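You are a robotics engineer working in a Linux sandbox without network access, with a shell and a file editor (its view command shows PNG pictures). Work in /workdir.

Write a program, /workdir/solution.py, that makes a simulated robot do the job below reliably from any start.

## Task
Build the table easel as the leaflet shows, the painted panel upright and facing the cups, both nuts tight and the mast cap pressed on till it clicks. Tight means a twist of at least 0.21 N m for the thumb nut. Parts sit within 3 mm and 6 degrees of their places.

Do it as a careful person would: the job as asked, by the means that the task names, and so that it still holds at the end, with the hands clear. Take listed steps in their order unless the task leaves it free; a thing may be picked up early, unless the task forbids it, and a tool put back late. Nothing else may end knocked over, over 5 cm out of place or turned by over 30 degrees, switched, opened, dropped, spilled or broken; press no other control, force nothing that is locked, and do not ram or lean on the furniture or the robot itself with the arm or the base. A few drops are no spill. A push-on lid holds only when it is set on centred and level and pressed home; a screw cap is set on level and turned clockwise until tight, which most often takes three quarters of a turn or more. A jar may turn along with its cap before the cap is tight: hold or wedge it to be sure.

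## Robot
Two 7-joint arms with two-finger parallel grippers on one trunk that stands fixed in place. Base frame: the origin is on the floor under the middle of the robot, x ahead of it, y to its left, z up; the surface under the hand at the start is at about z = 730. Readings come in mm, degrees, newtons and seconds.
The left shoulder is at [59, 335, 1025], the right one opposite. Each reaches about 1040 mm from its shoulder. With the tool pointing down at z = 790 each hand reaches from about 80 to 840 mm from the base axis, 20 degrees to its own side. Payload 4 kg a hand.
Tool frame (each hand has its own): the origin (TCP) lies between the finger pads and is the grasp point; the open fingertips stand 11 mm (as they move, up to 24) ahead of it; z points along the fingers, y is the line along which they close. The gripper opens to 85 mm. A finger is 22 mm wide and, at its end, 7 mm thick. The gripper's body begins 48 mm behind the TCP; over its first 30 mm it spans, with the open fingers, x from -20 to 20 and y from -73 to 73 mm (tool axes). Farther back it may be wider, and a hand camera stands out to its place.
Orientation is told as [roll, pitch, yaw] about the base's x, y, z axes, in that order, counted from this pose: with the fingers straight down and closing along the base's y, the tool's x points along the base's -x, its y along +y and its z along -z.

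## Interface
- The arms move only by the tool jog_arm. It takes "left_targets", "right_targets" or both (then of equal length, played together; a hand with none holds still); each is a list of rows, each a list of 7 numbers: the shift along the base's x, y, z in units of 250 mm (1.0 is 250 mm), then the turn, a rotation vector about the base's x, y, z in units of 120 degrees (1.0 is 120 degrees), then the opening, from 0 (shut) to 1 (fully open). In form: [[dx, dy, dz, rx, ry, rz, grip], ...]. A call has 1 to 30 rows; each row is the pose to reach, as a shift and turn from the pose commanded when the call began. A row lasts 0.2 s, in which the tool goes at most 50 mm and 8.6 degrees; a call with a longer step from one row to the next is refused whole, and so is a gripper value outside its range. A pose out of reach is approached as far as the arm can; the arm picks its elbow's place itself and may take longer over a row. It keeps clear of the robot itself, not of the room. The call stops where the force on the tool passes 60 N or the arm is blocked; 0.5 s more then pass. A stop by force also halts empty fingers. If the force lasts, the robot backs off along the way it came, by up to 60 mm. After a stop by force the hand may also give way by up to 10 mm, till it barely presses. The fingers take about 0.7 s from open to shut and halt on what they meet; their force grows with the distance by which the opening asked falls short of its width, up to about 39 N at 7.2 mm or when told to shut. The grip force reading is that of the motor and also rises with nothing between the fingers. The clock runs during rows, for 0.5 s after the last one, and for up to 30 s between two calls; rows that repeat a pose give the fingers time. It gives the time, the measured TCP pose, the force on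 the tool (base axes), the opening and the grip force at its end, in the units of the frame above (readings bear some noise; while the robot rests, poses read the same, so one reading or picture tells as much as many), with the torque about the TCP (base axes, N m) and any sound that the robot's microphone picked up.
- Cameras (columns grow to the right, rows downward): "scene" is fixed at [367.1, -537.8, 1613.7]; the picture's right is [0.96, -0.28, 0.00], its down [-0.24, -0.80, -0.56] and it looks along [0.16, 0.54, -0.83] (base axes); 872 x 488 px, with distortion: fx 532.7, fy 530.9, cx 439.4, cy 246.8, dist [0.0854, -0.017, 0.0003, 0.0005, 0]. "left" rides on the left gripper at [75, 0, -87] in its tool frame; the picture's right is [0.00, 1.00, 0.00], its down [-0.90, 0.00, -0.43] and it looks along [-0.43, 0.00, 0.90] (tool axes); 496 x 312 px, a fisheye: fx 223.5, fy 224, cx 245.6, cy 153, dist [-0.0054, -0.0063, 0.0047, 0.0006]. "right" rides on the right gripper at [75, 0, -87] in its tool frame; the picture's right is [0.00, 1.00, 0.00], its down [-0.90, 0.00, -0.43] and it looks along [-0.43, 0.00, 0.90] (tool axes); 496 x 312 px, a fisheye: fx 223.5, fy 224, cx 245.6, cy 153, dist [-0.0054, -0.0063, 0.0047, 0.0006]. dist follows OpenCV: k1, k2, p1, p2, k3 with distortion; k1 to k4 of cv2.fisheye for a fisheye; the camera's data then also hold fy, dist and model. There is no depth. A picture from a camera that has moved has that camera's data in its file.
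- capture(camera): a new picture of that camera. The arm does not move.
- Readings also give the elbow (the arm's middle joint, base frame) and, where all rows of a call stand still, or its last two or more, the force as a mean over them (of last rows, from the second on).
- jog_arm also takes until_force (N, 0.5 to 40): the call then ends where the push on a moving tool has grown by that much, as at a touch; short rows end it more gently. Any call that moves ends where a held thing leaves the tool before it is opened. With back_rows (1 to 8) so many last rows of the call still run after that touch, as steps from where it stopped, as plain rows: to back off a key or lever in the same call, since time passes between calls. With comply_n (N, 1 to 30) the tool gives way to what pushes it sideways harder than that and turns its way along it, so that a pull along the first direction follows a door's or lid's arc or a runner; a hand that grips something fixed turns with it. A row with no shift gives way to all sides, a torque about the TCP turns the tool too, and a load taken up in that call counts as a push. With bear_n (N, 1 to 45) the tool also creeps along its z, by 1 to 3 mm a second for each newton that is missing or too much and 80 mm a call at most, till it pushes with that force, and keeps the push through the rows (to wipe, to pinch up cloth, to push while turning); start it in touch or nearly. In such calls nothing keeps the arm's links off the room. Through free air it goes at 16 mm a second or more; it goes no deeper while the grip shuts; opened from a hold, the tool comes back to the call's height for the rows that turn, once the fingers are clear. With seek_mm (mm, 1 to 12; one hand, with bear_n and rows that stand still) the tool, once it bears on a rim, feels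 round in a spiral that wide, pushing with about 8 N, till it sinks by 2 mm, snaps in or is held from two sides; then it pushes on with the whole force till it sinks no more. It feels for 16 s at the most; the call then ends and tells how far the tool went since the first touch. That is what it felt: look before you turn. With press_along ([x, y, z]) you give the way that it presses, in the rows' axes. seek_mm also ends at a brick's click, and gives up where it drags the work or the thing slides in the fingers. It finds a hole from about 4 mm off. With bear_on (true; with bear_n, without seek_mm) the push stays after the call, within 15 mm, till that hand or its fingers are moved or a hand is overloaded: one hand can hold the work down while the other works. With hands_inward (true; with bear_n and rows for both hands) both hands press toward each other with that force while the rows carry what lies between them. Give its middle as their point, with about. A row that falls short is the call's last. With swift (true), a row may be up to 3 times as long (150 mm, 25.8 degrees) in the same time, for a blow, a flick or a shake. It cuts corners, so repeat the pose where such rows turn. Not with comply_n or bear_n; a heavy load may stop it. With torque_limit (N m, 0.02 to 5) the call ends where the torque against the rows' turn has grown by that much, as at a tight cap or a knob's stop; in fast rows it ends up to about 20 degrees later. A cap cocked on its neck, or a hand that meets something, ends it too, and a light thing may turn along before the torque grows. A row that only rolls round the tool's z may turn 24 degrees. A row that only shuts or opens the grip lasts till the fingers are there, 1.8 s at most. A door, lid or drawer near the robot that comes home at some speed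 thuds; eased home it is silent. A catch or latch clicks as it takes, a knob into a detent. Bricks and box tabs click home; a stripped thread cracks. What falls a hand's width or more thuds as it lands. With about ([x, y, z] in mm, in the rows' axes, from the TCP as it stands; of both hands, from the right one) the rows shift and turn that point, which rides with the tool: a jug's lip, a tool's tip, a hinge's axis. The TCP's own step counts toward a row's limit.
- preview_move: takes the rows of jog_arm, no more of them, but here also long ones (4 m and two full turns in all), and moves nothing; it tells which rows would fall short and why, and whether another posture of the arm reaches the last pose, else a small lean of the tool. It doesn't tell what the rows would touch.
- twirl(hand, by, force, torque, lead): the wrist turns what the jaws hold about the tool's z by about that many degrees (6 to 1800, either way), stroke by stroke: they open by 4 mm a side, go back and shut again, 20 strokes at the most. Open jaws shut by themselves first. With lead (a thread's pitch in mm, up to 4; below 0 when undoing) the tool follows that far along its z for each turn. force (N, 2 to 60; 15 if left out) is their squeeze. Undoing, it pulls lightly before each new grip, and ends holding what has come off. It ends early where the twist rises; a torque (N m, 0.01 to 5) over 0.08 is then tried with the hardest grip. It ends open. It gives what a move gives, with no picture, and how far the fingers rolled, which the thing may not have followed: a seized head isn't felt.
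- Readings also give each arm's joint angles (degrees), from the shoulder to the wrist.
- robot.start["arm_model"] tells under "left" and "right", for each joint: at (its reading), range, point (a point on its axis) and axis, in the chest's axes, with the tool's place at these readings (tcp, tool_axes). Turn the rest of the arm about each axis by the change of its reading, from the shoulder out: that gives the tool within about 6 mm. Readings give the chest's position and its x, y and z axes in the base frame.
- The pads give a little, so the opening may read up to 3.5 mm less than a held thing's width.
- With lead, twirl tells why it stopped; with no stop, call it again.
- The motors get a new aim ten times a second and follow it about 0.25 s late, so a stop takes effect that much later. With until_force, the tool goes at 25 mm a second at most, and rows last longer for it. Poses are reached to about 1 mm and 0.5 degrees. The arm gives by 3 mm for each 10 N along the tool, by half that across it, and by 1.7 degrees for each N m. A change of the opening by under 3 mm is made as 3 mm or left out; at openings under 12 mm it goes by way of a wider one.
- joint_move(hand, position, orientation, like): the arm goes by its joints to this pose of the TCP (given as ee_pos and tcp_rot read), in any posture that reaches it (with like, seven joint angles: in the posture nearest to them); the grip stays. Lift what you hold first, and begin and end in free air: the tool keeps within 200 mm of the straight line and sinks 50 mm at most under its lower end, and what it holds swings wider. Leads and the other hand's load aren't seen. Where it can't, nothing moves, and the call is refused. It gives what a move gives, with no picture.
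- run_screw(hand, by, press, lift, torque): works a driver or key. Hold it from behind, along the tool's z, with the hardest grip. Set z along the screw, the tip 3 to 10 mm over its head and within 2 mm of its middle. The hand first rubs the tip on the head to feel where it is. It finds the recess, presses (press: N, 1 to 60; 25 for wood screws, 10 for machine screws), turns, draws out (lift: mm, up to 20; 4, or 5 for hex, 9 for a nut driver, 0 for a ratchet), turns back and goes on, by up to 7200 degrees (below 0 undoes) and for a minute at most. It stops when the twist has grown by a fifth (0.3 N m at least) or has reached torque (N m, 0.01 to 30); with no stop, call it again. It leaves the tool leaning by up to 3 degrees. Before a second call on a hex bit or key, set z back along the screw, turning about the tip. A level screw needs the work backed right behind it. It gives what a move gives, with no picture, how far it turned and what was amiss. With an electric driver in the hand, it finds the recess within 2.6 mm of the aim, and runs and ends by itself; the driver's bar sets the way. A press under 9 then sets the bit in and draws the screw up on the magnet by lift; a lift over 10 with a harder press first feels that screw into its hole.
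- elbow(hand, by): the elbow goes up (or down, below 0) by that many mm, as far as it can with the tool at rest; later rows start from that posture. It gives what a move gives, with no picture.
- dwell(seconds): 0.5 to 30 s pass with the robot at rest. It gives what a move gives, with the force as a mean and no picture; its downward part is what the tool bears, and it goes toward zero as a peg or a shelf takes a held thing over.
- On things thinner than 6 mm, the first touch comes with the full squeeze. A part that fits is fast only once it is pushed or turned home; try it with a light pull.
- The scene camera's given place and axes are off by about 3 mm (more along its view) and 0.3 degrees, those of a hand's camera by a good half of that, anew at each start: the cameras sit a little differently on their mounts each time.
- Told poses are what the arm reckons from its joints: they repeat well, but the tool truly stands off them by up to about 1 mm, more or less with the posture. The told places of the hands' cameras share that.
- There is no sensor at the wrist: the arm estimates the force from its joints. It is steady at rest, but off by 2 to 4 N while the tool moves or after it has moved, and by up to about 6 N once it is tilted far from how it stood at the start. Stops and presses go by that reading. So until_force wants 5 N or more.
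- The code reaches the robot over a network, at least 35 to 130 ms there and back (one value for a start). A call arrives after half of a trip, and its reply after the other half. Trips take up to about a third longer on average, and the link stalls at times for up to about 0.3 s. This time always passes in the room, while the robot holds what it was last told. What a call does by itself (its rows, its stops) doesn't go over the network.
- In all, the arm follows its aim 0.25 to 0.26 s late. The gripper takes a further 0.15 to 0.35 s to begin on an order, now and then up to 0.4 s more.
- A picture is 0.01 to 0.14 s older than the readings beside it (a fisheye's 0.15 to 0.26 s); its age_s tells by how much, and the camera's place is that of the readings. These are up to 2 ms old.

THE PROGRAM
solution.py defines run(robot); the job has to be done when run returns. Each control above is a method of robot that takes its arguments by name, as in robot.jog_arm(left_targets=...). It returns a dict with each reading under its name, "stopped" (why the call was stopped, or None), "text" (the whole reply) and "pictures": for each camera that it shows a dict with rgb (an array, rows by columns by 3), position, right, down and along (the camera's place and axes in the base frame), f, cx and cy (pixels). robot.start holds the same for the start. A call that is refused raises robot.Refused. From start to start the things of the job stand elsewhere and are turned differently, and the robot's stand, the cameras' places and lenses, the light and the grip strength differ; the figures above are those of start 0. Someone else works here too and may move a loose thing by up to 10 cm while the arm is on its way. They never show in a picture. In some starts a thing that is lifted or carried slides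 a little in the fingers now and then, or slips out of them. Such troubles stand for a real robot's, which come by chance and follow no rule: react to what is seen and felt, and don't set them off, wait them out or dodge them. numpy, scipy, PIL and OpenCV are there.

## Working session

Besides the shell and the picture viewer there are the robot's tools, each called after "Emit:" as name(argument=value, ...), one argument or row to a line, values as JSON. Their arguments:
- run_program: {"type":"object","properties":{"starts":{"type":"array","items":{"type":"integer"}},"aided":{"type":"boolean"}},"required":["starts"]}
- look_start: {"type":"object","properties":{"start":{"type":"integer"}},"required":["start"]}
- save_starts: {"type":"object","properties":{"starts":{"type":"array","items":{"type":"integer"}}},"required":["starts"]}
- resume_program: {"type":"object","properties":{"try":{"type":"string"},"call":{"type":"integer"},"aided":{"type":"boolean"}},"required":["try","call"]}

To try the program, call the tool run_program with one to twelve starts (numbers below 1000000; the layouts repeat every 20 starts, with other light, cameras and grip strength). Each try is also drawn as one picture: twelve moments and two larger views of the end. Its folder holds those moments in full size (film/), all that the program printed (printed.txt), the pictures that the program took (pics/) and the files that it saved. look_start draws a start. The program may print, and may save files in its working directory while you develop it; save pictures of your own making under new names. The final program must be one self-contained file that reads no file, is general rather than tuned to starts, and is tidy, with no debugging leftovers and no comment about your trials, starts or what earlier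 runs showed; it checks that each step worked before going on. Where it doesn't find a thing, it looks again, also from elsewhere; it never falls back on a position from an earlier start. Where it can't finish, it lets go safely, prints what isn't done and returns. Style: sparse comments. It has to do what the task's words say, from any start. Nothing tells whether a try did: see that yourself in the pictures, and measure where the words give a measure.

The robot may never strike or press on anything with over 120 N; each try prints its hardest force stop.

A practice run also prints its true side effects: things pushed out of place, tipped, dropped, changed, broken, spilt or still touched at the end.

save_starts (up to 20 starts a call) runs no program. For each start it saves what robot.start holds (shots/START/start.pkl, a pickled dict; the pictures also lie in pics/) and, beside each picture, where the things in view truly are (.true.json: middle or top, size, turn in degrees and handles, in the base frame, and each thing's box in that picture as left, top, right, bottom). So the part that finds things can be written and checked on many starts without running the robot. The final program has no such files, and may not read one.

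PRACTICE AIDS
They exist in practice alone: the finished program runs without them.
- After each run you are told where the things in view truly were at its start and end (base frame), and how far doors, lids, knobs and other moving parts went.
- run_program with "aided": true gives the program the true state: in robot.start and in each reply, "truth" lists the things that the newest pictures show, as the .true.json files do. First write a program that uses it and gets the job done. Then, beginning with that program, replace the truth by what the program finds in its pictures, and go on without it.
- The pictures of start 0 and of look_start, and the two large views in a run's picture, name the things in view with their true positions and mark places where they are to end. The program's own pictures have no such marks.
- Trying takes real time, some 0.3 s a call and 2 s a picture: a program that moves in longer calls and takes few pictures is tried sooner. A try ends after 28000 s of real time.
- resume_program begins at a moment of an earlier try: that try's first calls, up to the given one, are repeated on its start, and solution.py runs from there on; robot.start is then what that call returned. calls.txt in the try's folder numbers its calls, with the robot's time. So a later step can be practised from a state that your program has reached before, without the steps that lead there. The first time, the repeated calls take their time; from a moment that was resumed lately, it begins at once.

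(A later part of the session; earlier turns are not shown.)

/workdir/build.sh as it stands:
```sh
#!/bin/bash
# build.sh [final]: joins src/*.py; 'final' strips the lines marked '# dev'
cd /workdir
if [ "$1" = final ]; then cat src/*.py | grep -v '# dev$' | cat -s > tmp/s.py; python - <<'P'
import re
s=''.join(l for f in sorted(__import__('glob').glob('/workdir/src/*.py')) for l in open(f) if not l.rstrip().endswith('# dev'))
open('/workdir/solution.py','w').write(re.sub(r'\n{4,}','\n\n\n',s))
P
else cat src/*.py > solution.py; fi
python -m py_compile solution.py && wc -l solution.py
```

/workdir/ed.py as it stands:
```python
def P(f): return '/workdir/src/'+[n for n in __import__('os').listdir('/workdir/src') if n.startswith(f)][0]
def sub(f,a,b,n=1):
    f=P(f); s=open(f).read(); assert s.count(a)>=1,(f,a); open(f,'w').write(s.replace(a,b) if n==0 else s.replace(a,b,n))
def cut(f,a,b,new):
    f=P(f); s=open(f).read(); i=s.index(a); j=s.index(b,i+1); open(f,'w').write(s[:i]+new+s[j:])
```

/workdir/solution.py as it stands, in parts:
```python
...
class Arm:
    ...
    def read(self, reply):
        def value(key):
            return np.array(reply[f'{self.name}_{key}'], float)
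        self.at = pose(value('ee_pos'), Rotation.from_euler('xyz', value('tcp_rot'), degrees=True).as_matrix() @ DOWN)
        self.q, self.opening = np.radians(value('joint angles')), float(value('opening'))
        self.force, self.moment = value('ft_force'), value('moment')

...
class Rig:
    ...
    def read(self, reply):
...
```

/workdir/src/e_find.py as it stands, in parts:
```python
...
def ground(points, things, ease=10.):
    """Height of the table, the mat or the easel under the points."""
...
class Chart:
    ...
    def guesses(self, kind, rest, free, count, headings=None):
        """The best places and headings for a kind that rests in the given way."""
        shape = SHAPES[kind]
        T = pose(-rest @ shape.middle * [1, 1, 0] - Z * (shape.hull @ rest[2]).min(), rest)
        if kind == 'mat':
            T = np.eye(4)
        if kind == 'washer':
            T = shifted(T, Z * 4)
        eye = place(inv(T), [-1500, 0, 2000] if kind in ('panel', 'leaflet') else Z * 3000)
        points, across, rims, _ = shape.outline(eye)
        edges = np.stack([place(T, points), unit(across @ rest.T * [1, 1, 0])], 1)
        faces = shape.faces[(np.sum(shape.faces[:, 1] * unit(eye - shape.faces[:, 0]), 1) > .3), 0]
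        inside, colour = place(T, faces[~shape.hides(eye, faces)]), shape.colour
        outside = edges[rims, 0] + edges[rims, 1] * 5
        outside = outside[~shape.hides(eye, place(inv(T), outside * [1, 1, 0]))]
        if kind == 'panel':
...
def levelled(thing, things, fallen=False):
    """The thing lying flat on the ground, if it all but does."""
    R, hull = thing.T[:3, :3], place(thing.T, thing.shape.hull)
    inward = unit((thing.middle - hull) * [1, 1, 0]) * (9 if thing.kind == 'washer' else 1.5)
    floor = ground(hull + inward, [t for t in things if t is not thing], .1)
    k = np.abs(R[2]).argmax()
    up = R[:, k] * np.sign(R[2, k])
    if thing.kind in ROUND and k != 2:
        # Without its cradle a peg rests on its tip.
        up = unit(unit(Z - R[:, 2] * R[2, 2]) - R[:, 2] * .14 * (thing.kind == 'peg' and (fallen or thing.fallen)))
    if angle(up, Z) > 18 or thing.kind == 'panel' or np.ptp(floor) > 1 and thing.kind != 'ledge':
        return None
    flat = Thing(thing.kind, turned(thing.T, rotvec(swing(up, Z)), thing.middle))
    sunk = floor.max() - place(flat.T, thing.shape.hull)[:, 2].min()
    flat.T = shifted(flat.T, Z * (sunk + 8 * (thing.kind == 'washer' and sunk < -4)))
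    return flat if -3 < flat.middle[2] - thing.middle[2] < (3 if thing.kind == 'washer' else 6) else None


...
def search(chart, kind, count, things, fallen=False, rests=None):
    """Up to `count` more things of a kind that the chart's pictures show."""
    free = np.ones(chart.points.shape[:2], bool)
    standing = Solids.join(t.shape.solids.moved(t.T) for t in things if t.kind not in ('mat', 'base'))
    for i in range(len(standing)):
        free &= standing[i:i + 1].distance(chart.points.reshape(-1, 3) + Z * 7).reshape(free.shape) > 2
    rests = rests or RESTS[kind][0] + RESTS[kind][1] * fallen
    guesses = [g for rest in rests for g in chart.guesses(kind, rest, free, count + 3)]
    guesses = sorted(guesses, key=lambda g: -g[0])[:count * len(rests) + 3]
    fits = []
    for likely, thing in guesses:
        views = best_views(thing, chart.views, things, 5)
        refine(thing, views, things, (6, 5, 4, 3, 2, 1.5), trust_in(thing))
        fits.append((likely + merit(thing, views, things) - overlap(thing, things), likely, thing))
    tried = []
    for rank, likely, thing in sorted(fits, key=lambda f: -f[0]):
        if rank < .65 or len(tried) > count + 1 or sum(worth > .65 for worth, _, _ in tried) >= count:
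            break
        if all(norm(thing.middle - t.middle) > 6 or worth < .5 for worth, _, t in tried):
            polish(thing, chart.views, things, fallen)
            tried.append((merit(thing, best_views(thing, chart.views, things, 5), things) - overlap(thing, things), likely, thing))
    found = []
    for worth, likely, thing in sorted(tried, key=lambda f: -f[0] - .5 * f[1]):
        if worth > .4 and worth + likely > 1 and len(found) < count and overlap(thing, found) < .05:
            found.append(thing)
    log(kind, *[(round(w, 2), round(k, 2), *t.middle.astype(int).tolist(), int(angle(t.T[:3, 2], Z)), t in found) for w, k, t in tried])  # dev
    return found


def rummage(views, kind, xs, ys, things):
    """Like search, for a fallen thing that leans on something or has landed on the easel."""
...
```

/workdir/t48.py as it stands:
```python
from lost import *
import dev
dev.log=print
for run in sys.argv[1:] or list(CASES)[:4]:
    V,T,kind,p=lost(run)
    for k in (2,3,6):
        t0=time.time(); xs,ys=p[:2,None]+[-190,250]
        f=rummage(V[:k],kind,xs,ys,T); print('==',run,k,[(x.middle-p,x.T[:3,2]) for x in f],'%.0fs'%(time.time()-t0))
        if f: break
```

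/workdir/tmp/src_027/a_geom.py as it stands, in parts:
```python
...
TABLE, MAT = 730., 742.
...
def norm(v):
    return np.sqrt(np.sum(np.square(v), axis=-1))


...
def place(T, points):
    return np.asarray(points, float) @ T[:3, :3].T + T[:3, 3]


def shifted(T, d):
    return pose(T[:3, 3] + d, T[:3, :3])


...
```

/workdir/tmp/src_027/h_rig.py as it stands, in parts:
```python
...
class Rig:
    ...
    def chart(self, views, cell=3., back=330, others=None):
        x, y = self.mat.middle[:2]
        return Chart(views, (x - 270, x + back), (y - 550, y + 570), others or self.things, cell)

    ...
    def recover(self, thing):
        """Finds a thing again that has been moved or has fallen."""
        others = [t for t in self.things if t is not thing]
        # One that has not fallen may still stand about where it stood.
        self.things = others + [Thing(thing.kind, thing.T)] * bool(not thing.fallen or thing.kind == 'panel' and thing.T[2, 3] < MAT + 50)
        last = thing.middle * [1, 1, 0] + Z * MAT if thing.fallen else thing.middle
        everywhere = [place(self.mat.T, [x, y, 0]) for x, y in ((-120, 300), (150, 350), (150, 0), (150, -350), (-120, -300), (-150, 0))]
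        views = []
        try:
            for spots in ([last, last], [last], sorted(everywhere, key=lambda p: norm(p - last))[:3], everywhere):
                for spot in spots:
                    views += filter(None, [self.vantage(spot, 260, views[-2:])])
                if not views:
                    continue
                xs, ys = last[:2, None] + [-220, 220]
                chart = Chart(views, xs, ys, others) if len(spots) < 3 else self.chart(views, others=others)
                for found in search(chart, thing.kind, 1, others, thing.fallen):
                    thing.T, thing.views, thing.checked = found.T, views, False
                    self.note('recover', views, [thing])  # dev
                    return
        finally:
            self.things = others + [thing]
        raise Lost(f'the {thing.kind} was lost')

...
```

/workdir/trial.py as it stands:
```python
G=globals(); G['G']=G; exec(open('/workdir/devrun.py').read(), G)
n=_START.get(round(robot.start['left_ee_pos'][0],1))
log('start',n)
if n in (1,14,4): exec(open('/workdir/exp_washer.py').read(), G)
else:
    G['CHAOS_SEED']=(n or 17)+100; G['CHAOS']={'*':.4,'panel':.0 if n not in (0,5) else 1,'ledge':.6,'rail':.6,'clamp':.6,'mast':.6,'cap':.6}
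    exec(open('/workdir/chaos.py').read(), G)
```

```bash
cd /workdir && sed -n 480,981p src/i_job.py
```

```text
        others = [t for t in self.things if t is not guide]
        fits = [Thing(guide.kind, shifted(guide.T, site.way * d)) for d in np.arange(-1, most + 2, 2)]
        for fit in fits:
            refine(fit, [view], others, (5, 3, 2, 1.5), doubt((1.5, 1.5, .4), (.5, 1.5, 1.), self.base.T[:3, :3], site.entry[:3, 3] - guide.middle))
        best = max(fits, key=lambda fit: np.dot(support(fit, [view], others), (1, -.3)))
        return site.way @ ((best.T @ inv(guide.T) @ site.entry)[:3, 3] - site.entry[:3, 3])

    def probe(self, arm, site, depth, aside):
        """Pushes a peg so far into its hole. The loose easel yields before much is felt, so a picture has to tell if it went."""
        for force in (6, 8, 9):
            before = arm.force  # dev
            stopped = self.feel(arm, site.before(-depth, aside) @ inv(arm.hold), force, 2)
            view = self.look(arm)
            given = self.yielded(site, view, min(depth, 14))
            self.note('probe', [view], [arm.thing, *site.guides], stopped, 'depth %.1f/%.1f yield %.1f' % (site.depth(arm.thing.T), depth, given), arm.force - before)  # dev
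            if site.depth(arm.thing.T) - given > depth - (7 if site.guides[0].kind == 'rail' else 4):
                return True
            if not stopped or given > 2:
                break
        return False

    def peck(self, arm, site, tilted):
        """Sets the tilted ledge down at other and other places along it, till both posts drop into its holes. Gives that shift."""
        top, centre, shift = site.depth(arm.thing.T), 0., site.aside
        for second in (False, True):
            for y in PECKS[second:]:
                depth, start, shift = site.depth(arm.thing.T) - 2.7, shift, site.aside + site.entry[:3, 1] * (centre + y - 2.5)
                self.jog({arm: [tilted(depth, start)] * 2 + [tilted(depth, shift)]}, True)
                self.feel(arm, tilted(top + 8, shift), 7, 1.5)
                top, sunk = min(top, site.depth(arm.thing.T)), site.depth(arm.thing.T) - top
                log('   peck %.1f %.1f sunk %.1f' % (centre + y, (arm.thing.T[:3, 3] - site.entry[:3, 3]) @ site.entry[:3, 1], sunk), arm.force, arm.moment)  # dev
                if sunk > 3.8:
                    return shift
                # One post is in and now leans along with the ledge.
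                if sunk > 1.5 and not second:
                    centre += y
                    break

    def angle_in(self, arm, step, aside):
        """Dips a corner past the rim, draws it against the walls and straightens the part. Tells whether it is in."""
        site, thing = self.site(*step), arm.thing

        def tool(depth, shift):
            return site.before(-depth, aside + shift) @ inv(arm.hold)

        def tilted(depth, shift):
            return shifted(tool(0, shift), site.way * depth)

        def creep(*poses, **options):
            return self.jog({arm: chain([arm.aim, *poses], 1.5, 2)}, True, **options)

        self.move(arm, tool(-4, site.aside))
        self.move(arm, tool(-2, site.aside))
        stopped = self.feel(arm, tilted(6, site.aside), 7 if thing.kind == 'ledge' else 5, .7)
        log('   landed', stopped, '%.1f' % site.depth(thing.T), '%.1f' % site.depth(arm.aim @ arm.hold), arm.force, arm.moment)  # dev
        shift = self.peck(arm, site, tilted) if thing.kind == 'ledge' else site.aside
        if shift is None:
            return False
        past = site.past + site.entry[:3, 1] * (site.entry[:3, 1] @ shift) * (thing.kind == 'ledge')
        arm.hold = inv(arm.at) @ shifted(thing.T, site.way * (DIPS[thing.kind] - site.depth(thing.T)))
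        depth = DIPS[thing.kind] * .62
        creep(tilted(depth, shift), tilted(depth, past))
        log('   drawn %.1f' % site.depth(thing.T), arm.force, arm.moment)  # dev
        if thing.kind == 'ledge':
            stopped = creep(*[tool(d, past - site.past * k) for d, k in ((5, 0), (6, 0), (9, .3), (12, .7))], until_force=9)
        else:
            stopped = creep(shifted(tool(3.5, past), site.way * (depth - 3)), tool(7, past / 2), until_force=7)
        view = self.look(arm)
        self.follow_load(arm, view, .5 if thing.kind == 'ledge' else 3.)
        ends = [site.depth(shifted(thing.T, thing.T[:3, 1] * s * POST * (thing.kind == 'ledge'))) for s in SIDES]
        self.note('angled', [view], [thing], bool(stopped), np.array(ends), arm.force, arm.moment)  # dev
        if min(ends) > (7 if thing.kind == 'ledge' else 4):
            self.follow_easel([view])
            return True

    def examined(self, thing):
        doubtful = thing.fallen or thing.kind in ('nut', 'cap', 'cup') or not levelled(thing, self.things)
        if doubtful and not thing.checked and thing.kind != 'panel':
            self.inspect(thing, 1 if thing.T[2, 2] > .98 and not thing.fallen else 2)
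        thing.checked = True
        return thing

    def persist(self, action, choose):
        """Repeats an action till it tells that it is done, and finds the chosen part again if it goes astray."""
        for _ in range(8):
            thing = choose()
            try:
                self.unwind()
                if action(self.examined(thing)):
                    return
            except Astray:
                for arm in self.arms:
                    if arm.thing:
                        thing.fallen = True
                        self.escape(arm)
                self.recover(thing)
            except Blocked:
                log('blocked')  # dev
                self.leave()
        raise Failed(f'the {thing.kind} could not be put in place')

    def spare(self, action, *arguments):
        """Carries out a finishing touch, whose failure does not end the job."""
        try:
            self.unwind()
            action(*arguments)
        except Blocked as reason:
            self.faults.append(str(reason))
            self.leave()

    def fit(self, step):
        def choose():
            if step in self.fitted:
                return self.fitted[step]
            final, things = self.site(*step).final, self.loose(step[0])
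            if not things:
                raise Failed(f'no {step[0]} was found')
            return min(things, key=lambda t: norm(t.middle - final[:3, 3]) - 100 * (t.T[:3, 2] @ final[:3, 2]))

        def attempt(thing):
            if step in self.fitted:
                return True
            if thing.kind == 'ledge':
                self.check_pegs()
            track = self.site(*step).track
            way = plan(self.arms, self.room(None, thing), thing, track)
            if not way:
                for arm in self.arms:
                    self.park(arm, np.abs(arm.q - arm.home).max() > .15)
                way = plan(self.arms, self.room(None, thing), thing, track, 120 if thing.kind == 'panel' else 40)
            if not way and thing.kind == 'washer':
                way = plan(self.arms, self.room(None, thing), thing, track, options=pinches(thing))
            if not way:
                self.restage(thing, track)
                return False
            log('plan', step, describe(way, thing.T, track[-1]))  # dev
            self.take(thing, way)
            self.heard = ''
            try:
                self.insert(way.arm, step)
            except Misfit:
                log('misfit')  # dev
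                self.retreat(way.arm, step)
                self.put_back(way.arm)
                self.inspect(thing, 1)
                self.review()
                return False
            self.finish(way.arm, step)
            return step in self.fitted

        self.persist(attempt, choose)
        if step[0] == 'nut':
            self.persist(lambda nut: self.tighten(nut, self.fitted['upright', step[1]]), choose)
        if step[0] == 'cap' and 'snap' not in self.heard:
            self.persist(self.press, choose)

    def check_pegs(self):
        """Makes sure that the pegs which are to bear the ledge have stayed in."""
        pegs = [self.fitted['peg', side] for side in SIDES]
        view = self.vantage((pegs[0].middle + pegs[1].middle) / 2, 220, side=unit(Z - X) / 2)
        if view and self.follow_easel([view], pegs):
            self.note('pegs', [view], pegs)  # dev
            for side in SIDES:
                if not self.vouch(('peg', side), view):
                    self.fit(('peg', side))

    def finish(self, arm, step):
        thing, kind = arm.thing, step[0]
        if kind == 'nut':
            self.turn(arm, thing, 90)
        if kind == 'cap' and 'snap' not in self.heard:
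            self.feel(arm, shifted(arm.aim, -Z * 7), 10, 1.5)
            log('   pushed', self.site(*step).short(thing), arm.force)  # dev
        try:
            self.let_go(arm, self.site(*step))
        finally:
            thing.T = shifted(self.site(*step).final, -Z * 3 * (kind == 'washer'))
            self.fitted[step] = thing
        view = self.look(arm)
        was = thing.T  # dev
        self.follow_easel([view], [thing])
        self.note('done', [view], [thing], offset(thing.T, was, thing.shape.middle).round(1))  # dev
        if not self.vouch(step, view):
            return
        # A cup that has stuck aslant on the rim is set in anew.
        if kind == 'cup' and gap(thing.T, self.site(*step).final)[0] > 2.2 and step not in self.redone:
            log('   redo', gap(thing.T, self.site(*step).final))  # dev
            self.redone.add(step)
            del self.fitted[step]
            self.inspect(thing, 2)

    def vouch(self, step, view):
        """Whether a fitted part is in its place. If it is not, it is looked for and counts as loose again."""
        thing = self.fitted[step]
        if not self.present(thing, view):
            # A part that turns up nowhere else is merely hard to see.
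            with contextlib.suppress(Lost):
                thing.fallen = True
                self.recover(thing)
                del self.fitted[step]
        return step in self.fitted

    def present(self, thing, view):
        """Whether a picture, or one of two more from elsewhere, shows a fitted part in its place."""
        views = [view]
        while merit(thing, views[-1:], self.things) < .25:
            view = len(views) < 3 and self.vantage(thing.middle, 120 + thing.shape.radius, views)
            if not view:
                return len(views) < 2
            views.append(view)
            self.follow_easel([view], [thing])
            self.note('again', [view], [thing])  # dev
        return True

    def shove(self, arm, peg, site):
        """Pushes a peg that has just been let go home with the shut fingers, and as much farther as the easel yields."""
        room, beyond = Room([peg]), 9 if site.guides[0].kind == 'rail' else 2
        back = next(d for d in np.arange(0, 40, .5) if room.admits(hand_balls(3), [shifted(arm.aim, -site.way * d)], .5))
        touch = shifted(arm.aim, -site.way * back)
        self.move(arm, shifted(touch, -site.way * 6))
        self.jaws(arm, 3)
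        stopped = self.push(arm, shifted(touch, site.way * (site.way @ (site.final[:3, 3] - peg.T[:3, 3]) + beyond)), 8, 2)
        log('   shoved', back, stopped, gap(touch, arm.at), arm.force)  # dev
        self.move(arm, shifted(arm.aim, -site.way * 10))

    def reseat(self, side):
        """A front peg works loose while the rest is built. A corner of the shut fingers pushes it back from under the ledge."""
        peg, corners = self.fitted['peg', side], np.array(list(itertools.product((-11, 11), (-8.5, 8.5), [tip(3)])))

        def tool(R):
            site = self.site('peg', side)
            ahead = corners @ R.T @ site.way
            corner = corners[ahead > ahead.max() - 1].mean(0)
            return pose(place(site.final, -Z * 13.4) - Z * 4.5 - R @ corner, R), site.way

        room, options = self.room(None, peg), []
        for arm, pitch, yaw in itertools.product(self.arms, (20, 27, 34), range(-60, 61, 15)):
            R = self.base.T[:3, :3] @ rot(Z * yaw) @ rot(Y * (pitch - 90)) @ rot(Z * 180) @ DOWN
            options.append((strain(arm, tool(R)[0]) + abs(yaw) / 15 + 4 * (peg.middle[1] * arm.side < -60), arm, R))
        for cost, arm, R in sorted(options, key=lambda option: option[0]):
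            touch, way = tool(R)
            ready = shifted(touch, -way * 14)
            if cost < np.inf and room.admits(hand_balls(3), chain([backed(ready), ready, shifted(touch, way * 2)], 5), 1.5):
                self.use(arm)
                self.jaws(arm, 3)
                if self.travel(arm, backed(ready), [ready, shifted(touch, way * 8)]):
                    break
        else:
            log('   no reseat')  # dev
            return
        view = self.look(arm)
        if self.follow_easel([view], [self.fitted['upright', side]]):
            touch, way = tool(R)
            ready = shifted(touch, -way * 14)
            self.move(arm, ready)
            stopped = self.push(arm, shifted(touch, way * 2), 8, 2)
            log('   reseat', arm.name, R[:, 2].round(2), stopped, offset(arm.at, touch, np.zeros(3))[:3], arm.force)  # dev
            self.feel(arm, ready, 15)
            self.jog({arm: between(arm.aim, withdrawn(arm, arm.aim))})
            self.note('reseated', [view, self.look(arm)], [peg])  # dev

    def overhead(self, point, lean, yaws):
        """The arms, the nearer first, with tool axes that lean so far toward the shoulder over a point."""
        for arm in sorted(self.arms, key=lambda a: norm(a.shoulder - point)):
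            inward = unit((arm.shoulder - point) * [1, 1, 0])
            axes = [rot(cross(Z, inward) * lean) @ swing(-X, inward) @ rot(Z * yaw) @ DOWN for yaw in yaws]
            if arm.stretch(pose(point + Z * 20, axes[0])) < REACH:
                yield from ((arm, R) for R in axes)

    def press(self, cap):
        """Presses the cap home with the fingertips."""
        top = place(cap.T, Z * sum(cap.shape.dome))
        for arm, R in itertools.chain(*(self.overhead(top + Z * 15, lean, (0, 180)) for lean in range(0, 36, 7))):
            tool = pose(top - R[:, 2] * tip(3), R)
            self.use(arm)
            if self.travel(arm, shifted(tool, Z * 30), [tool]):
                break
        else:
            raise Failed('the cap is out of reach')
        self.jaws(arm, 3)
        for force in (15, 28, 40):
            self.move(arm, shifted(tool, Z * 10))
            self.feel(arm, shifted(tool, -Z * 20), force, 2.5)
            log('   pressed', arm.at[2, 3] - tool[2, 3], arm.force)  # dev
            if 'snap' in self.heard:
                break
        self.move(arm, arm.within_reach(shifted(tool, Z * 40)))
        self.note('pressed', [self.look(arm)], [cap])  # dev
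        if 'snap' not in self.heard:
            self.faults.append('the cap has not clicked')
        return True

    def true_up(self, panel):
        """Checks how the panel stands under the clamp, and corrects it."""
        for tries_left in (2, 1, 0):
            view = self.face(panel)
            if view:
                self.follow_lean(panel, [view], self.things)
            final = self.site('panel', 0).final
            miss = panel.middle - place(final, panel.shape.middle)
            self.note('faced', [view] * bool(view), [panel, self.fitted['ledge', 0]], miss)  # dev
            if norm(miss[:2] * [1, 1.3]) < 2.5 or not tries_left or not self.nudge(panel, final[:3, 1] @ miss):
                break
        if norm(miss[:2]) > 3:
            self.faults.append('the panel stands askew')

    def nudge(self, panel, aside):
        """Pinches the clamped panel, which stands so far aside, and leads it to its place. Tells whether it could."""
        final, room = self.site('panel', 0).final, self.room(None, panel)
        options = [(strain(arm, final @ grip.T) + grip.cost, arm, grip) for arm in self.arms for grip in grips('panel')]
        for cost, arm, grip in sorted(options, key=lambda option: option[0]):
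            tool = final @ grip.T
            if cost < np.inf and room.admits(hand_balls(22), [backed(tool, d) for d in range(0, 60, 10)], 4):
                self.use(arm)
                arm.grip = 22
                if self.travel(arm, backed(tool), [tool]):
                    break
        else:
            return False
        self.follow_easel([self.look(arm)])
        final = self.site('panel', 0).final
        tool = shifted(final, final[:3, 1] * aside) @ grip.T
        self.move(arm, backed(tool, 22))
        if not self.push(arm, tool) or gap(arm.at, tool)[0] < 2.5:
            self.jaws(arm, 0)
            # Held quite plumb, it would tip the mast back.
            final = turned(final, final[:3, 1] * -1)
            self.move(arm, final @ grip.T, touching=True)
            log('   nudged', arm.name, arm.opening, arm.force, arm.moment)  # dev
            self.jaws(arm, 22)
            panel.T = final
        self.jog({arm: between(arm.aim, withdrawn(arm, arm.aim))})
        return True

    # ------------------------------------------------------------ the nuts

    def stroke(self, arm, q, tool, nut, degrees):
        """The poses of a turn about the nut's axis, as far as the arm can follow them, and the last posture."""
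        upright = angle(tool[:3, 2], -Z) < 1
        axis, about = (-tool[:3, 2], tool[:3, 3]) if upright else (Z, nut.middle)
        n = int(np.ceil(abs(degrees) / (23 if upright else 8)))
        poses = [shifted(turned(tool, axis * a, about), Z * PITCH * a / 360) for a in np.arange(1, n + 1) * -degrees / n]
        room, balls = self.room(arm, nut), hand_balls(38)
        postures = arm.follow(q, list(itertools.takewhile(lambda T: arm.stretch(T) < REACH - 2 and room.admits(balls, [T]), poses)))
        postures = list(itertools.takewhile(lambda p: arm.slack(p) > min(7, arm.slack(q) - .5), postures))
        return poses[:len(postures)], postures[-1] if postures else q

    def turn(self, arm, nut, degrees, torque=.3):
        """Turns the held nut clockwise. Tells how far it went and whether it stopped at the torque."""
        poses = self.stroke(arm, arm.q, arm.aim, nut, degrees)[0]
        if not poses:
            return 0., False
        steps = [arm.aim] + poses
        before = arm.moment  # dev
        stopped = self.jog({arm: poses}, True, torque_limit=torque)
        k = min(range(len(steps)), key=lambda i: gap(steps[i], arm.at)[1])
        went = k * gap(*steps[:2])[1]
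        log('   turn %.0f of %.0f' % (went, len(poses) * gap(*steps[:2])[1]), bool(stopped), before, arm.moment, arm.force, arm.at[:3, 3], arm.opening)  # dev
        return went, bool(stopped)

    def wrench(self, nut):
        """The arm, its first pose and the length of the longest strokes with which it can turn a nut."""
        for lean, sweep in ((0, 300), (0, 200), (7, 160), (7, 120), (14, 120), (14, 90), (21, 90), (21, 60), (28, 60)):
            for arm, R in self.overhead(nut.middle, lean, (0, 180) if lean else range(0, 360, 20)):
                tool = turned(pose(place(nut.T, Z * 8.5) - R[:, 2] * (tip(27) - 4), R), Z * sweep / 2, nut.middle)
                q = arm.route(arm.q, arm.aim, backed(tool, 25), hand_balls(38), self.room(arm, nut), [tool])[1]
                if q is not None and len(self.stroke(arm, q, tool, nut, sweep)[0]) * (8 if lean else 23) >= sweep:
                    log('   wrench', arm.name, lean, sweep)  # dev
                    return arm, tool, sweep
        raise Failed('a nut is out of reach')

    def tighten(self, nut, post):
        """Runs a nut down stroke by stroke, and goes on till the hardest grip turns it no farther."""
        self.use(min(self.arms, key=lambda a: norm(a.shoulder - nut.middle)))
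        arm, first, sweep = self.wrench(nut)
        self.use(arm)
        arm.grip, total, stops = 38, 0., 0
        self.reach(arm, backed(first, 25))
        self.push(arm, first)
        for _ in range(70):
            self.jaws(arm, 0)
            went, stopped = self.turn(arm, nut, sweep)
            total, stops = total + went, stops + 1 if stopped and went < 100 else 0
            sink = min(PITCH * went / 360, nut.T[2, 3] - post.T[2, 3] - SEAT)
            nut.T, first = shifted(nut.T, -Z * sink), shifted(first, -Z * sink)
            self.jaws(arm, 38)
            back = self.stroke(arm, arm.q, arm.aim, nut, -went)[0]
            self.jog({arm: [shifted(T, Z * (first[2, 3] - T[2, 3])) for T in back] + [first]})
            if total > RUN or stops > 1 and total > RUN / 2:
                break
        nut.T = shifted(nut.T, Z * (post.T[2, 3] + SEAT - nut.T[2, 3]))
        if not self.snug(arm, nut, sweep):
            self.faults.append('a nut was not felt to be tight')
        self.jog({arm: between(arm.aim, withdrawn(arm, arm.aim))})
        self.note('tight', [self.look(arm)], [nut], total)  # dev
        return True

    def snug(self, arm, nut, sweep):
        """Gives a nut its last twist. Tells whether that was felt."""
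        if angle(arm.aim[:3, 2], -Z) < 1:
            self.jog({arm: self.stroke(arm, arm.q, arm.aim, nut, sweep / 2)[0] or [arm.aim]})
            for _ in range(4):
                reply = self.robot.twirl(hand=arm.name, by=120, force=60, torque=TWIST)
                self.read(reply)
                arm.aim = arm.at
                log('   twirl', [l for l in reply['text'].split('\n') if l.startswith(('fingers', 'strokes', 'stopped'))])  # dev
                if 'twist' in (reply['stopped'] or ''):
                    self.jaws(arm, 38)
                    return True
            self.jaws(arm, 38)
            return False
        first, felt = arm.aim, 0
        for _ in range(8):
            self.jaws(arm, 0)
            went, stopped = self.turn(arm, nut, min(sweep, 64), TWIST)
            self.jaws(arm, 38)
            self.jog({arm: self.stroke(arm, arm.q, arm.aim, nut, -went)[0] + [first]})
            felt += stopped
            if felt > 2:
                return True
        return False

    def draw_near(self):
        """Draws a base that stands at the end of the arms' reach a little closer, by its two recesses."""
        base, way = self.base, -self.base.T[:3, 0]
        if all(min(arm.stretch(pose(place(base.T, [0, s * POST, 200]), DOWN)) for arm in self.arms) < REACH for s in SIDES):
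            return
        room, hull = Room([t for t in self.things if t not in (self.mat, base)]), place(base.T, base.shape.hull + Z * 9)
        shift = max(itertools.takewhile(lambda d: not d or not room.touches(hull + way * d, np.full(len(hull), 8.)), range(0, 41, 5)))
        hook = pose((-80, 0, tip(65) - 5), DOWN)
        arm = min(self.arms, key=lambda a: a.stretch(base.T @ hook))
        self.use(arm)
        arm.grip = 65
        if shift > 10 and self.travel(arm, backed(base.T @ hook), [base.T @ hook]):
            self.follow_easel([self.look(arm)])
            tool = base.T @ hook
            self.move(arm, backed(tool, 15))
            if not self.push(arm, tool):
                self.feel(arm, shifted(tool, way * (shift + 9)), 20)
                base.T = shifted(base.T, way * max(way @ (arm.at[:3, 3] - tool[:3, 3]) - 9, 0))
                self.move(arm, shifted(arm.aim, -way * 5))
            self.move(arm, backed(arm.aim))
            self.review()

    def prepare(self):
        """Fetches the parts that would be hard to reach behind the finished easel."""
        for thing in list(self.things):
            x, y, _ = place(inv(self.base.T), thing.middle)
            if thing.kind in KIT and x > 40 and abs(y) < 190:
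                with contextlib.suppress(Failed):
                    self.persist(self.restage, lambda: thing)

    def build(self):
        self.survey()
        for thing in self.things:
            thing.views = self.views
        self.note('survey', self.views[2:], [])  # dev
        self.views = []
        self.prepare()
        self.draw_near()
        for step in STEPS:
            if step[0] in SKIP or step in SKIP: continue  # dev
            self.fit(step)
            self.views = []
            for side in SIDES if step[0] == 'cap' else ():
                self.spare(self.reseat, side)
        self.spare(self.true_up, self.fitted['panel', 0])
        views = self.review()
        for thing in self.fitted.values():
            if not self.shown([thing], views) and not self.present(thing, views[-1]):
                self.faults.append(f'the {thing.kind} is not seen in its place')

    def leave(self):
        """Puts down what is still held and takes the hands away."""
        for arm in self.arms if self.mat else ():
            for action in (self.put_back, self.escape):
                with contextlib.suppress(Failed, Astray, self.robot.Refused):
                    if arm.thing:
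                        action(arm)
            with contextlib.suppress(Failed, self.robot.Refused):
                self.park(arm)


def describe(way, start, final):  # dev
    def one(T): return '(z%s x%s s%.0f)' % (T[:3, 2].round(1), T[:3, 0].round(1), way.arm.stretch(T))  # dev
    return ' '.join([way.arm.name, 'w%g' % way.grip.width, str(way.grip.spot), 'c%.1f' % way.grip.cost, one(start @ way.taken), one(final @ way.given), str(np.round(way.gapes))])  # dev
# dev
# dev
SKIP = ()  # dev
def run(robot):
    exec(open('/workdir/trial.py').read(), globals(), dict(robot=robot))  # dev
    builder = Builder(robot)
    try:
        builder.build()
    except Exception as reason:
        log('EXC', __import__('traceback').format_exc())  # dev
        left = dict.fromkeys(kind for kind, side in STEPS if (kind, side) not in builder.fitted)
        builder.faults.append(f'{reason}; still to fit: {", ".join(left) or "nothing"}')
    builder.leave()
    log('END', builder.reply['t'], builder.faults)  # dev
    for fault in builder.faults:
        print('Not done:', fault)
```

```bash
cd /workdir && python - <<'E'
from ed import *
sub('e',"""        if kind == 'washer':
            T = shifted(T, Z * 4)""","""        if kind == 'washer' and self.points[..., 2].min() < MAT + 5:
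            T = shifted(T, Z * 4)""")
sub('e',"8 * (thing.kind == 'washer' and sunk < -4)))","8 * (thing.kind == 'washer' and sunk < -4 and floor.max() < MAT + 5)))")
sub('e',"    free = np.ones(chart.points.shape[:2], bool)\n","    free = chart.points[..., 2] < ground(chart.points, things) + 15\n")
E
./build.sh; grep -n "TABLE\b.*=\|^MAT" src/*.py | head -3; timeout 550 python t48.py 027_start10 027_start12 027_start13 2>&1 | cut -c1-260
```

```text
2670 solution.py
src/a_geom.py:14:TABLE, MAT = 730., 742.
src/e_find.py:272:    free = chart.points[..., 2] < TABLE + 6 if kind == 'leaflet' else chart.points[..., 2] > 0
washer
washer (0.62, 0.63, 539, 43, 770, 0, True)
washer
washer
== 027_start10 2 [(array([ 0.82, -0.36,  0.01]), array([0., 0., 1.]))] 1s
washer
washer
washer
washer
== 027_start12 2 [] 1s
washer
washer
washer (0.52, 0.2, 542, -52, 825, 0, False)
washer
== 027_start12 3 [] 1s
washer
washer
washer (0.52, 0.2, 542, -52, 825, 0, False)
washer
== 027_start12 6 [] 1s
upright (0.18, 0.57, 747, 181, 752, 76, False) (0.22, 0.54, 748, 185, 751, 79, False) (0.26, 0.54, 664, 161, 787, 80, False)
upright (0.09, 0.54, 621, 111, 777, 88, False)
== 027_start13 2 [] 6s
upright (0.27, 0.5, 757, 176, 761, 99, False) (0.28, 0.5, 760, 176, 759, 100, False) (0.25, 0.49, 772, 182, 756, 88, False)
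upright (0.08, 0.52, 607, 120, 776, 93, False) (0.17, 0.49, 604, 94, 777, 89, False) (0.17, 0.49, 605, 110, 777, 89, False)
== 027_start13 3 [] 5s
upright (0.39, 0.49, 719, 32, 772, 106, False) (-0.06, 0.48, 719, 31, 770, 102, False) (0.24, 0.49, 758, 176, 760, 94, False)
upright (0.05, 0.5, 607, 112, 776, 91, False)
== 027_start13 6 [] 6s
```

```bash
cd /workdir && python - <<'E'
from ed import *
sub('h',"""                for found in search(chart, thing.kind, 1, others, thing.fallen):
                    thing.T, thing.views, thing.checked = found.T, views, False
""","""                found = search(chart, thing.kind, 1, others, thing.fallen)
                if not found and thing.fallen and len(views) > 2 and thing.kind != 'panel':
                    found = rummage(views, thing.kind, xs, ys, others)
                if found:
                    thing.T, thing.views, thing.checked = found[0].T, views, False
""")
sub('i',"""                thing.fallen = True
                self.recover(thing)
                del self.fitted[step]
""","""                due, thing.fallen = thing.T, True
                self.recover(thing)
                if norm(thing.middle - place(due, thing.shape.middle)) < 4:
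                    thing.T = due
                else:
                    del self.fitted[step]
""")
E
./build.sh; cat all10.sh; time bash all10.sh 2>&1 | tail -30 | cut -c1-220
```

```text
2676 solution.py
(python t10.py 0 1 2 3 4 5 6 7 8 9 > tmp/o1.txt 2>&1 &  python t10.py 10 11 12 13 14 15 16 17 18 19 > tmp/o2.txt 2>&1; wait); cat tmp/o1.txt tmp/o2.txt | sed "s/, /,/g; s/'//g; s/\[(61[01],5[456],76[78],0)\]//; s/L \[[^]]*\]//; s/blk \[(57[0-3],42[678],74[12],0)\]//"
0 1 39 s   cap [0] blk [(583,428,742,0)] [cup 4.0 tilt 0/0]
1 1 39 s   cap [4]  []
2 1 35 s [(612,54,768,0)]  cap [0]  []
3 1 32 s   cap [90]  []
4 1 35 s   cap [3]  []
5 1 34 s   cap [0]  []
6 1 43 s   cap [0]  []
7 1 42 s   cap [90]  []
8 1 35 s   cap [0]  []
9 1 41 s   cap [0]  []
10 1 34 s   cap [89]  [cup 2.2 tilt 86/90,cup 1.6 tilt 27/22]
11 1 43 s   cap [0]  []
12 1 36 s   cap [89] blk [(582,427,742,0)] [cup 1.0 tilt 5/0]
13 1 35 s   cap [89]  [clamp 2.3 tilt 5/6]
14 1 43 s   cap [0]  [cup 0.7 tilt 32/27,mast 2.6 tilt 90/90,clamp 1.8 tilt 29/25]
15 1 40 s   cap [0]  []
16 1 37 s   cap [0] blk [(578,447,742,0)] [cup 372.1 tilt 1/90]
17 1 44 s   cap [0]  [cup 3.7 tilt 9/0]
18 1 33 s   cap [3]  []
19 1 35 s   cap [1]  [cup 2.5 tilt 7/0]
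real	6m29.643s
user	12m41.982s
sys	0m1.330s
```

```bash
cd /workdir && cat devrun.py | head -40; sed -n 1,30p src/a_geom.py; ./build.sh final; python -m pyflakes solution.py 2>&1 | head; cat > unused.py <<'E'
import ast,re,collections
s=open('solution.py').read(); t=ast.parse(s)
for f in ast.walk(t):
    if isinstance(f,ast.FunctionDef):
        st={n.id for n in ast.walk(f) if isinstance(n,ast.Name) and isinstance(n.ctx,ast.Store)}|{a.arg for a in f.args.args}
        ld={n.id for n in ast.walk(f) if isinstance(n,ast.Name) and isinstance(n.ctx,ast.Load)}
        u=st-ld-{'_','self'}
        if u: print('unused in',f.name,u)
words=collections.Counter(re.findall(r'\w+',s))
for f in ast.walk(t):
    if isinstance(f,(ast.FunctionDef,ast.ClassDef)) and words[f.name]<2: print('never used',f.name)
for n in t.body:
    if isinstance(n,ast.Assign):
        for x in ast.walk(n):
            if isinstance(x,ast.Name) and isinstance(x.ctx,ast.Store) and words[x.id]<2: print('const',x.id)
    if isinstance(n,(ast.Import,ast.ImportFrom)):
        for a in n.names:
            if words[(a.asname or a.name)]<2: print('import',a.name)
st={n.attr for n in ast.walk(t) if isinstance(n,ast.Attribute) and isinstance(n.ctx,ast.Store)}
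ld={n.attr for n in ast.walk(t) if isinstance(n,ast.Attribute) and isinstance(n.ctx,ast.Load)}
print('attrs',st-ld)
import builtins
defined={n.id for n in ast.walk(t) if isinstance(n,ast.Name) and isinstance(n.ctx,ast.Store)}|{n.name for n in ast.walk(t) if isinstance(n,(ast.FunctionDef,ast.ClassDef,ast.ExceptHandler))}|{n.arg for n in ast.walk(t) if isinstance(n,ast.arg)}|{(a.asname or a.name) for n in ast.walk(t) if isinstance(n,(ast.Import,ast.ImportFrom)) for a in n.names}|set(dir(builtins))
print('undefined',{n.id for n in ast.walk(t) if isinstance(n,ast.Name)}-defined)
print('longest',max(map(len,s.split('\n'))))
E
python unused.py
```

```text
# exec'd at the beginning of run() in dev builds: state dumps, tracebacks
import pickle as _pk, traceback as _tb, time as _tm, resource as _rs
_START={485.8:0,510.0:1,478.2:2,537.3:3,444.1:4,489.9:5,482.6:6,493.1:7,509.9:8,453.8:9,454.6:10,449.4:11,433.2:12,487.6:13,523.0:14,486.1:15,501.3:16,517.5:18,483.2:19}
def _dump(b,tag):
    st=dict(t=b.reply['t'],things=[(t.kind,t.T,t.checked,t.fallen) for t in b.things],fitted={k:b.things.index(t) for k,t in b.fitted.items() if t in b.things},
        arms=[(a.aim,a.grip,a.mount.error,a.mount.grey,a.mount.patch) for a in b.arms],shots=getattr(b,'shots',-1))
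    with open('states.pkl','ab') as f: _pk.dump((tag,st),f)
def _load(b,path,tag):
    with open(path,'rb') as f:
        while True:
            k,st=_pk.load(f)
            if k==tag: break
    b.things=[]
    for kind,T,c,fa in st['things']:
        t=Thing(kind,T); t.checked,t.fallen=c,fa; b.things.append(t)
    b.fitted={k:b.things[i] for k,i in st['fitted'].items()}; b.mat,b.base=b.things[:2]
    for a,(aim,g,e,grey,patch) in zip(b.arms,st['arms']): a.aim,a.grip,a.mount.error,a.mount.grey,a.mount.patch=aim,g,e,grey,patch
    b.shots=st['shots']
_fit0=Builder.fit
def _fit(s,step):
    _dump(s,step); log('== %s t=%.1f cpu=%.0f mem=%d'%(step,s.reply['t'],_tm.process_time(),_rs.getrusage(0).ru_maxrss/1024)); return _fit0(s,step)
Builder.fit=_fit
_build0=Builder.build
def _build(s):
    try: return _build0(s)
    except Failed: raise
    except Exception: log(_tb.format_exc()); raise Failed('crash')
Builder.build=_build
"""Builds the table easel with two arms and their hand cameras. Units: mm, degrees, newtons."""
import contextlib
import functools
import itertools

import cv2
import numpy as np
from scipy.spatial.transform import Rotation

cv2.setNumThreads(1)

X, Y, Z = np.eye(3)
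DOWN = np.diag([-1., 1., -1.])
TABLE, MAT = 730., 742.


LOG = open('log.txt', 'w', buffering=1)  # dev
def log(*a): print(*a, file=LOG)  # dev
np.set_printoptions(precision=2, suppress=True, linewidth=250, legacy='1.25')  # dev
class Failed(Exception):
    pass


# ---------------------------------------------------------------- rigid motions

def norm(v):
    return np.sqrt(np.sum(np.square(v), axis=-1))


def unit(v):
2580 solution.py
python3.13: No module named pyflakes
unused in taste {'gives'}
unused in slide_home {'stopped'}
unused in angle_in {'stopped'}
unused in shove {'stopped'}
unused in reseat {'stopped'}
never used run
never used __len__
never used __getitem__
attrs {'moment', 'force'}
undefined set()
longest 148
```

```bash
cd /workdir && grep -n "taste" src/*.py; grep -n "moment\|\.force" src/[a-h]*.py; grep -n "stopped" src/i_job.py | cut -c1-150; sed -n 1,268p src/d_view.py | head -120
```

```text
src/g_plan.py:126:        give = np.mean([strain(arm, T @ tools) for T in track], 0) + taste(thing.kind, gives, tools)
src/g_plan.py:194:def taste(kind, gives, tools):
src/f_arm.py:107:        self.force, self.moment = value('ft_force'), value('moment')
424:                stopped = self.jog({arm: chain([arm.aim, *path], 1.5, 1.5)}, True, until_force=8)
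425:                log('   cup', bool(stopped), 'left %.1f' % site.short(arm.thing), arm.force)  # dev
434:                stopped = self.feel(arm, site.before(-3.5, aside + bias) @ inv(arm.hold), 7, 1.5)
435:                caught = stopped or site.depth(arm.thing.T) < 1.9
453:            stopped = self.jog({arm: [site.before(-d, aside) @ inv(arm.hold) for d in depths]}, True, until_force=force)
455:            log('   home', bool(stopped), 'left %.1f' % site.short(thing), 'off', off.round(1), arm.force, arm.moment)  # dev
491:            stopped = self.feel(arm, site.before(-depth, aside) @ inv(arm.hold), force, 2)
494:            self.note('probe', [view], [arm.thing, *site.guides], stopped, 'depth %.1f/%.1f yield %.1f' % (site.depth(arm.thing.T), depth, given),
497:            if not stopped or given > 2:
533:        stopped = self.feel(arm, tilted(6, site.aside), 7 if thing.kind == 'ledge' else 5, .7)
534:        log('   landed', stopped, '%.1f' % site.depth(thing.T), '%.1f' % site.depth(arm.aim @ arm.hold), arm.force, arm.moment)  # dev
544:            stopped = creep(*[tool(d, past - site.past * k) for d, k in ((5, 0), (6, 0), (9, .3), (12, .7))], until_force=9)
546:            stopped = creep(shifted(tool(3.5, past), site.way * (depth - 3)), tool(7, past / 2), until_force=7)
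550:        self.note('angled', [view], [thing], bool(stopped), np.array(ends), arm.force, arm.moment)  # dev
704:        stopped = self.push(arm, shifted(touch, site.way * (site.way @ (site.final[:3, 3] - peg.T[:3, 3]) + beyond)), 8, 2)
705:        log('   shoved', back, stopped, gap(touch, arm.at), arm.force)  # dev
738:            stopped = self.push(arm, shifted(touch, way * 2), 8, 2)
739:            log('   reseat', arm.name, R[:, 2].round(2), stopped, offset(arm.at, touch, np.zeros(3))[:3], arm.force)  # dev
831:        """Turns the held nut clockwise. Tells how far it went and whether it stopped at the torque."""
837:        stopped = self.jog({arm: poses}, True, torque_limit=torque)
840:        log('   turn %.0f of %.0f' % (went, len(poses) * gap(*steps[:2])[1]), bool(stopped), before, arm.moment, arm.force, arm.at[:3, 3], arm.ope
841:        return went, bool(stopped)
864:            went, stopped = self.turn(arm, nut, sweep)
865:            total, stops = total + went, stops + 1 if stopped and went < 100 else 0
888:                log('   twirl', [l for l in reply['text'].split('\n') if l.startswith(('fingers', 'strokes', 'stopped'))])  # dev
889:                if 'twist' in (reply['stopped'] or ''):
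897:            went, stopped = self.turn(arm, nut, min(sweep, 64), TWIST)
900:            felt += stopped


# ---------------------------------------------------------------- the gripper

EYE = np.array([75., 0, -87])


def tip(width):
    """How far the fingertips stand ahead of the tool's origin."""
    return 24.5 - 57 * (1 - np.sqrt(1 - ((width / 2 - 5) / 57) ** 2))


def fingers(width):
    w, t = width / 2, tip(width)
    items = [box(20, 42, (-100, -48))]
    for s in SIDES:
        mirror = pose(R=rot(Z * (90 - 90 * s)))
        items += [box(11, (w, w + 7), (t - 37.5, t), mirror), box(7, (w + 7, w + 13), (t - 45, t - 7), mirror),
                  box(14, (w + 5, w + 31), (t - 62, t - 38), mirror), box(20, (10, w + 12), (-80, t - 42), mirror),
                  box(14, (w + 10, max(66, w + 33)), (-90, t - 50), mirror)]
    return Solids.of(items)


def finger_marks(width):
    """Points on the open fingertips' outlines, and the directions across them."""
    y, t, rows = width / 2 - .5, tip(width) - 1.25, []
    for s in SIDES:
        rows += [((9.6, s * (y + u), t), Y) for u in (2, 4, 6)]
        rows += [((u, s * y, t), X) for u in np.linspace(-7.7, 7.7, 6)]
        rows += [((-9.6, s * y, t - u), Z) for u in np.linspace(3, 28, 6)]
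        rows += [((9.6, s * (y + 8.05), t - u), Z) for u in (1.5, 3.75, 6)]
    points, along = np.array(rows).transpose(1, 0, 2)
    return points, unit(cross(points - EYE, along))


# ---------------------------------------------------------------- pictures

def ramp(value, low, high):
    return np.clip((value - low) / (high - low), 0, 1)


# Likeness from brightness, warmth and redness, all measured against the mat's grey.
COLOURS = {
    'grey': lambda light, warm, red: ramp(np.abs(warm), .25, .12) * ramp(np.abs(light + .1), .7, .45),
    'slate': lambda light, warm, red: np.maximum(ramp(np.abs(warm), .3, .15) * ramp(light, .1, -.2) * ramp(light, -1.5, -1.1),
                                                 .45 * ramp(warm, .7, .5) * ramp(light, -.5, -.8) * ramp(light, -2., -1.6)),
    'white': lambda light, warm, red: ramp(np.abs(warm), .38, .22) * (.6 * ramp(light, -1.2, -.8) + .4 * ramp(light, .05, .3)),
    'wood': lambda light, warm, red: ramp(warm, .15, .3) * (.5 + .5 * ramp(red, .28, .36)) * ramp(red, .6, .5) * ramp(red, .08, .16),
    'brown': lambda light, warm, red: ramp(warm, .12, .28) * ramp(red, .4, .5) * ramp(light, .1, -.15),
    'brass': lambda light, warm, red: ramp(warm, .5, .75) * ramp(red, .38, .3),
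    'paint': lambda light, warm, red: np.maximum(ramp(warm, -.2, -.5), ramp(red, -.8, -2.)),
}


def camera_pose(picture):
    return squared(pose(picture['position'], np.transpose([picture[k] for k in ('right', 'down', 'along')])))


class View:
    """A hand camera's picture. The mount is its correction, which all its pictures share."""

    def __init__(self, picture, tool, width, mount):
        self.rgb = np.ascontiguousarray(picture['rgb'])
        self.focal = np.array([picture['f'], picture['fy']])
        self.centre = np.array([picture['cx'], picture['cy']])
        self.bend = picture['dist']
        self.told = camera_pose(picture)
        self.tool, self.width, self.mount = tool, width, mount
        self.fingers = fingers(width).moved(tool)
        mix = np.array([[.33, .8, .6], [.33, 0, -1.2], [.33, -.8, .6]], np.float32)
        self.image = self.rgb.astype(np.float32) @ mix
        self.grey = self.mat_colour()

    @property
    def T(self):
        return self.told @ self.mount.error

    def project(self, points):
        T = self.T
        p = (points - T[:3, 3]) @ T[:3, :3]
        r = np.sqrt(p[..., 0] ** 2 + p[..., 1] ** 2) + 1e-9
        t = np.arctan2(r, p[..., 2])
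        s, k = np.minimum(t * t, 2.), self.bend
        scale = t * (1 + s * (k[0] + s * (k[1] + s * (k[2] + s * k[3])))) / r
        return p[..., :2] * scale[..., None] * self.focal + self.centre

    def shows(self, uv, margin=4):
        h, w = self.rgb.shape[:2]
        return ((norm(uv - self.centre) < w / 2 - 14 - margin) & (uv[..., 1] > margin) & (uv[..., 1] < h - 1 - margin))

    def sample(self, image, uv):
        uv = uv.astype(np.float32)
        return cv2.remap(image, uv if uv.ndim == 3 else uv[None], None, cv2.INTER_LINEAR, borderMode=cv2.BORDER_REPLICATE)

    def mat_colour(self):
        points = self.mount.patch
        uv = self.project(points)
        uv = uv[self.shows(uv) & self.clear(points, ())]
        if len(uv) > 30:
            colours = np.log(self.sample(self.rgb, uv)[0] + 8.)
            colours = colours[colours[:, 1] > np.log(50)]
            warmth = colours[:, 0] - colours[:, 2]
            usual = np.quantile(warmth, .2) if self.mount.grey is None else self.mount.grey[0] - self.mount.grey[2]
            colours = colours[np.abs(warmth - usual) < .1]
            if len(colours) > 30:
                self.mount.grey = np.median(colours, 0)
        return self.mount.grey

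    def likeness(self, colours, uv):
        rgb = self.sample(self.rgb, uv).reshape(*uv.shape[:-1], 3)
        r, g, b = np.moveaxis(np.log(rgb + np.float32(8)) - self.grey.astype(np.float32), -1, 0)
        warm, red = r - b, (r - g) / np.maximum(r - b, .1)
        glare = {'wood': ((rgb[..., 0] > 243) & (warm > .08)) * np.float32(.8),
                 'brass': (rgb[..., 1] > 235) * (.3 + .7 * ramp(warm, .3, .6))}
        return [np.maximum(COLOURS[k](g, warm, red), glare.get(k, 0)) for k in colours]

    def clear(self, points, others):
        """Which points neither the fingers nor other things hide."""
        eye = self.T[:3, 3]
        enter, leave = self.fingers.spans(eye, points)
```

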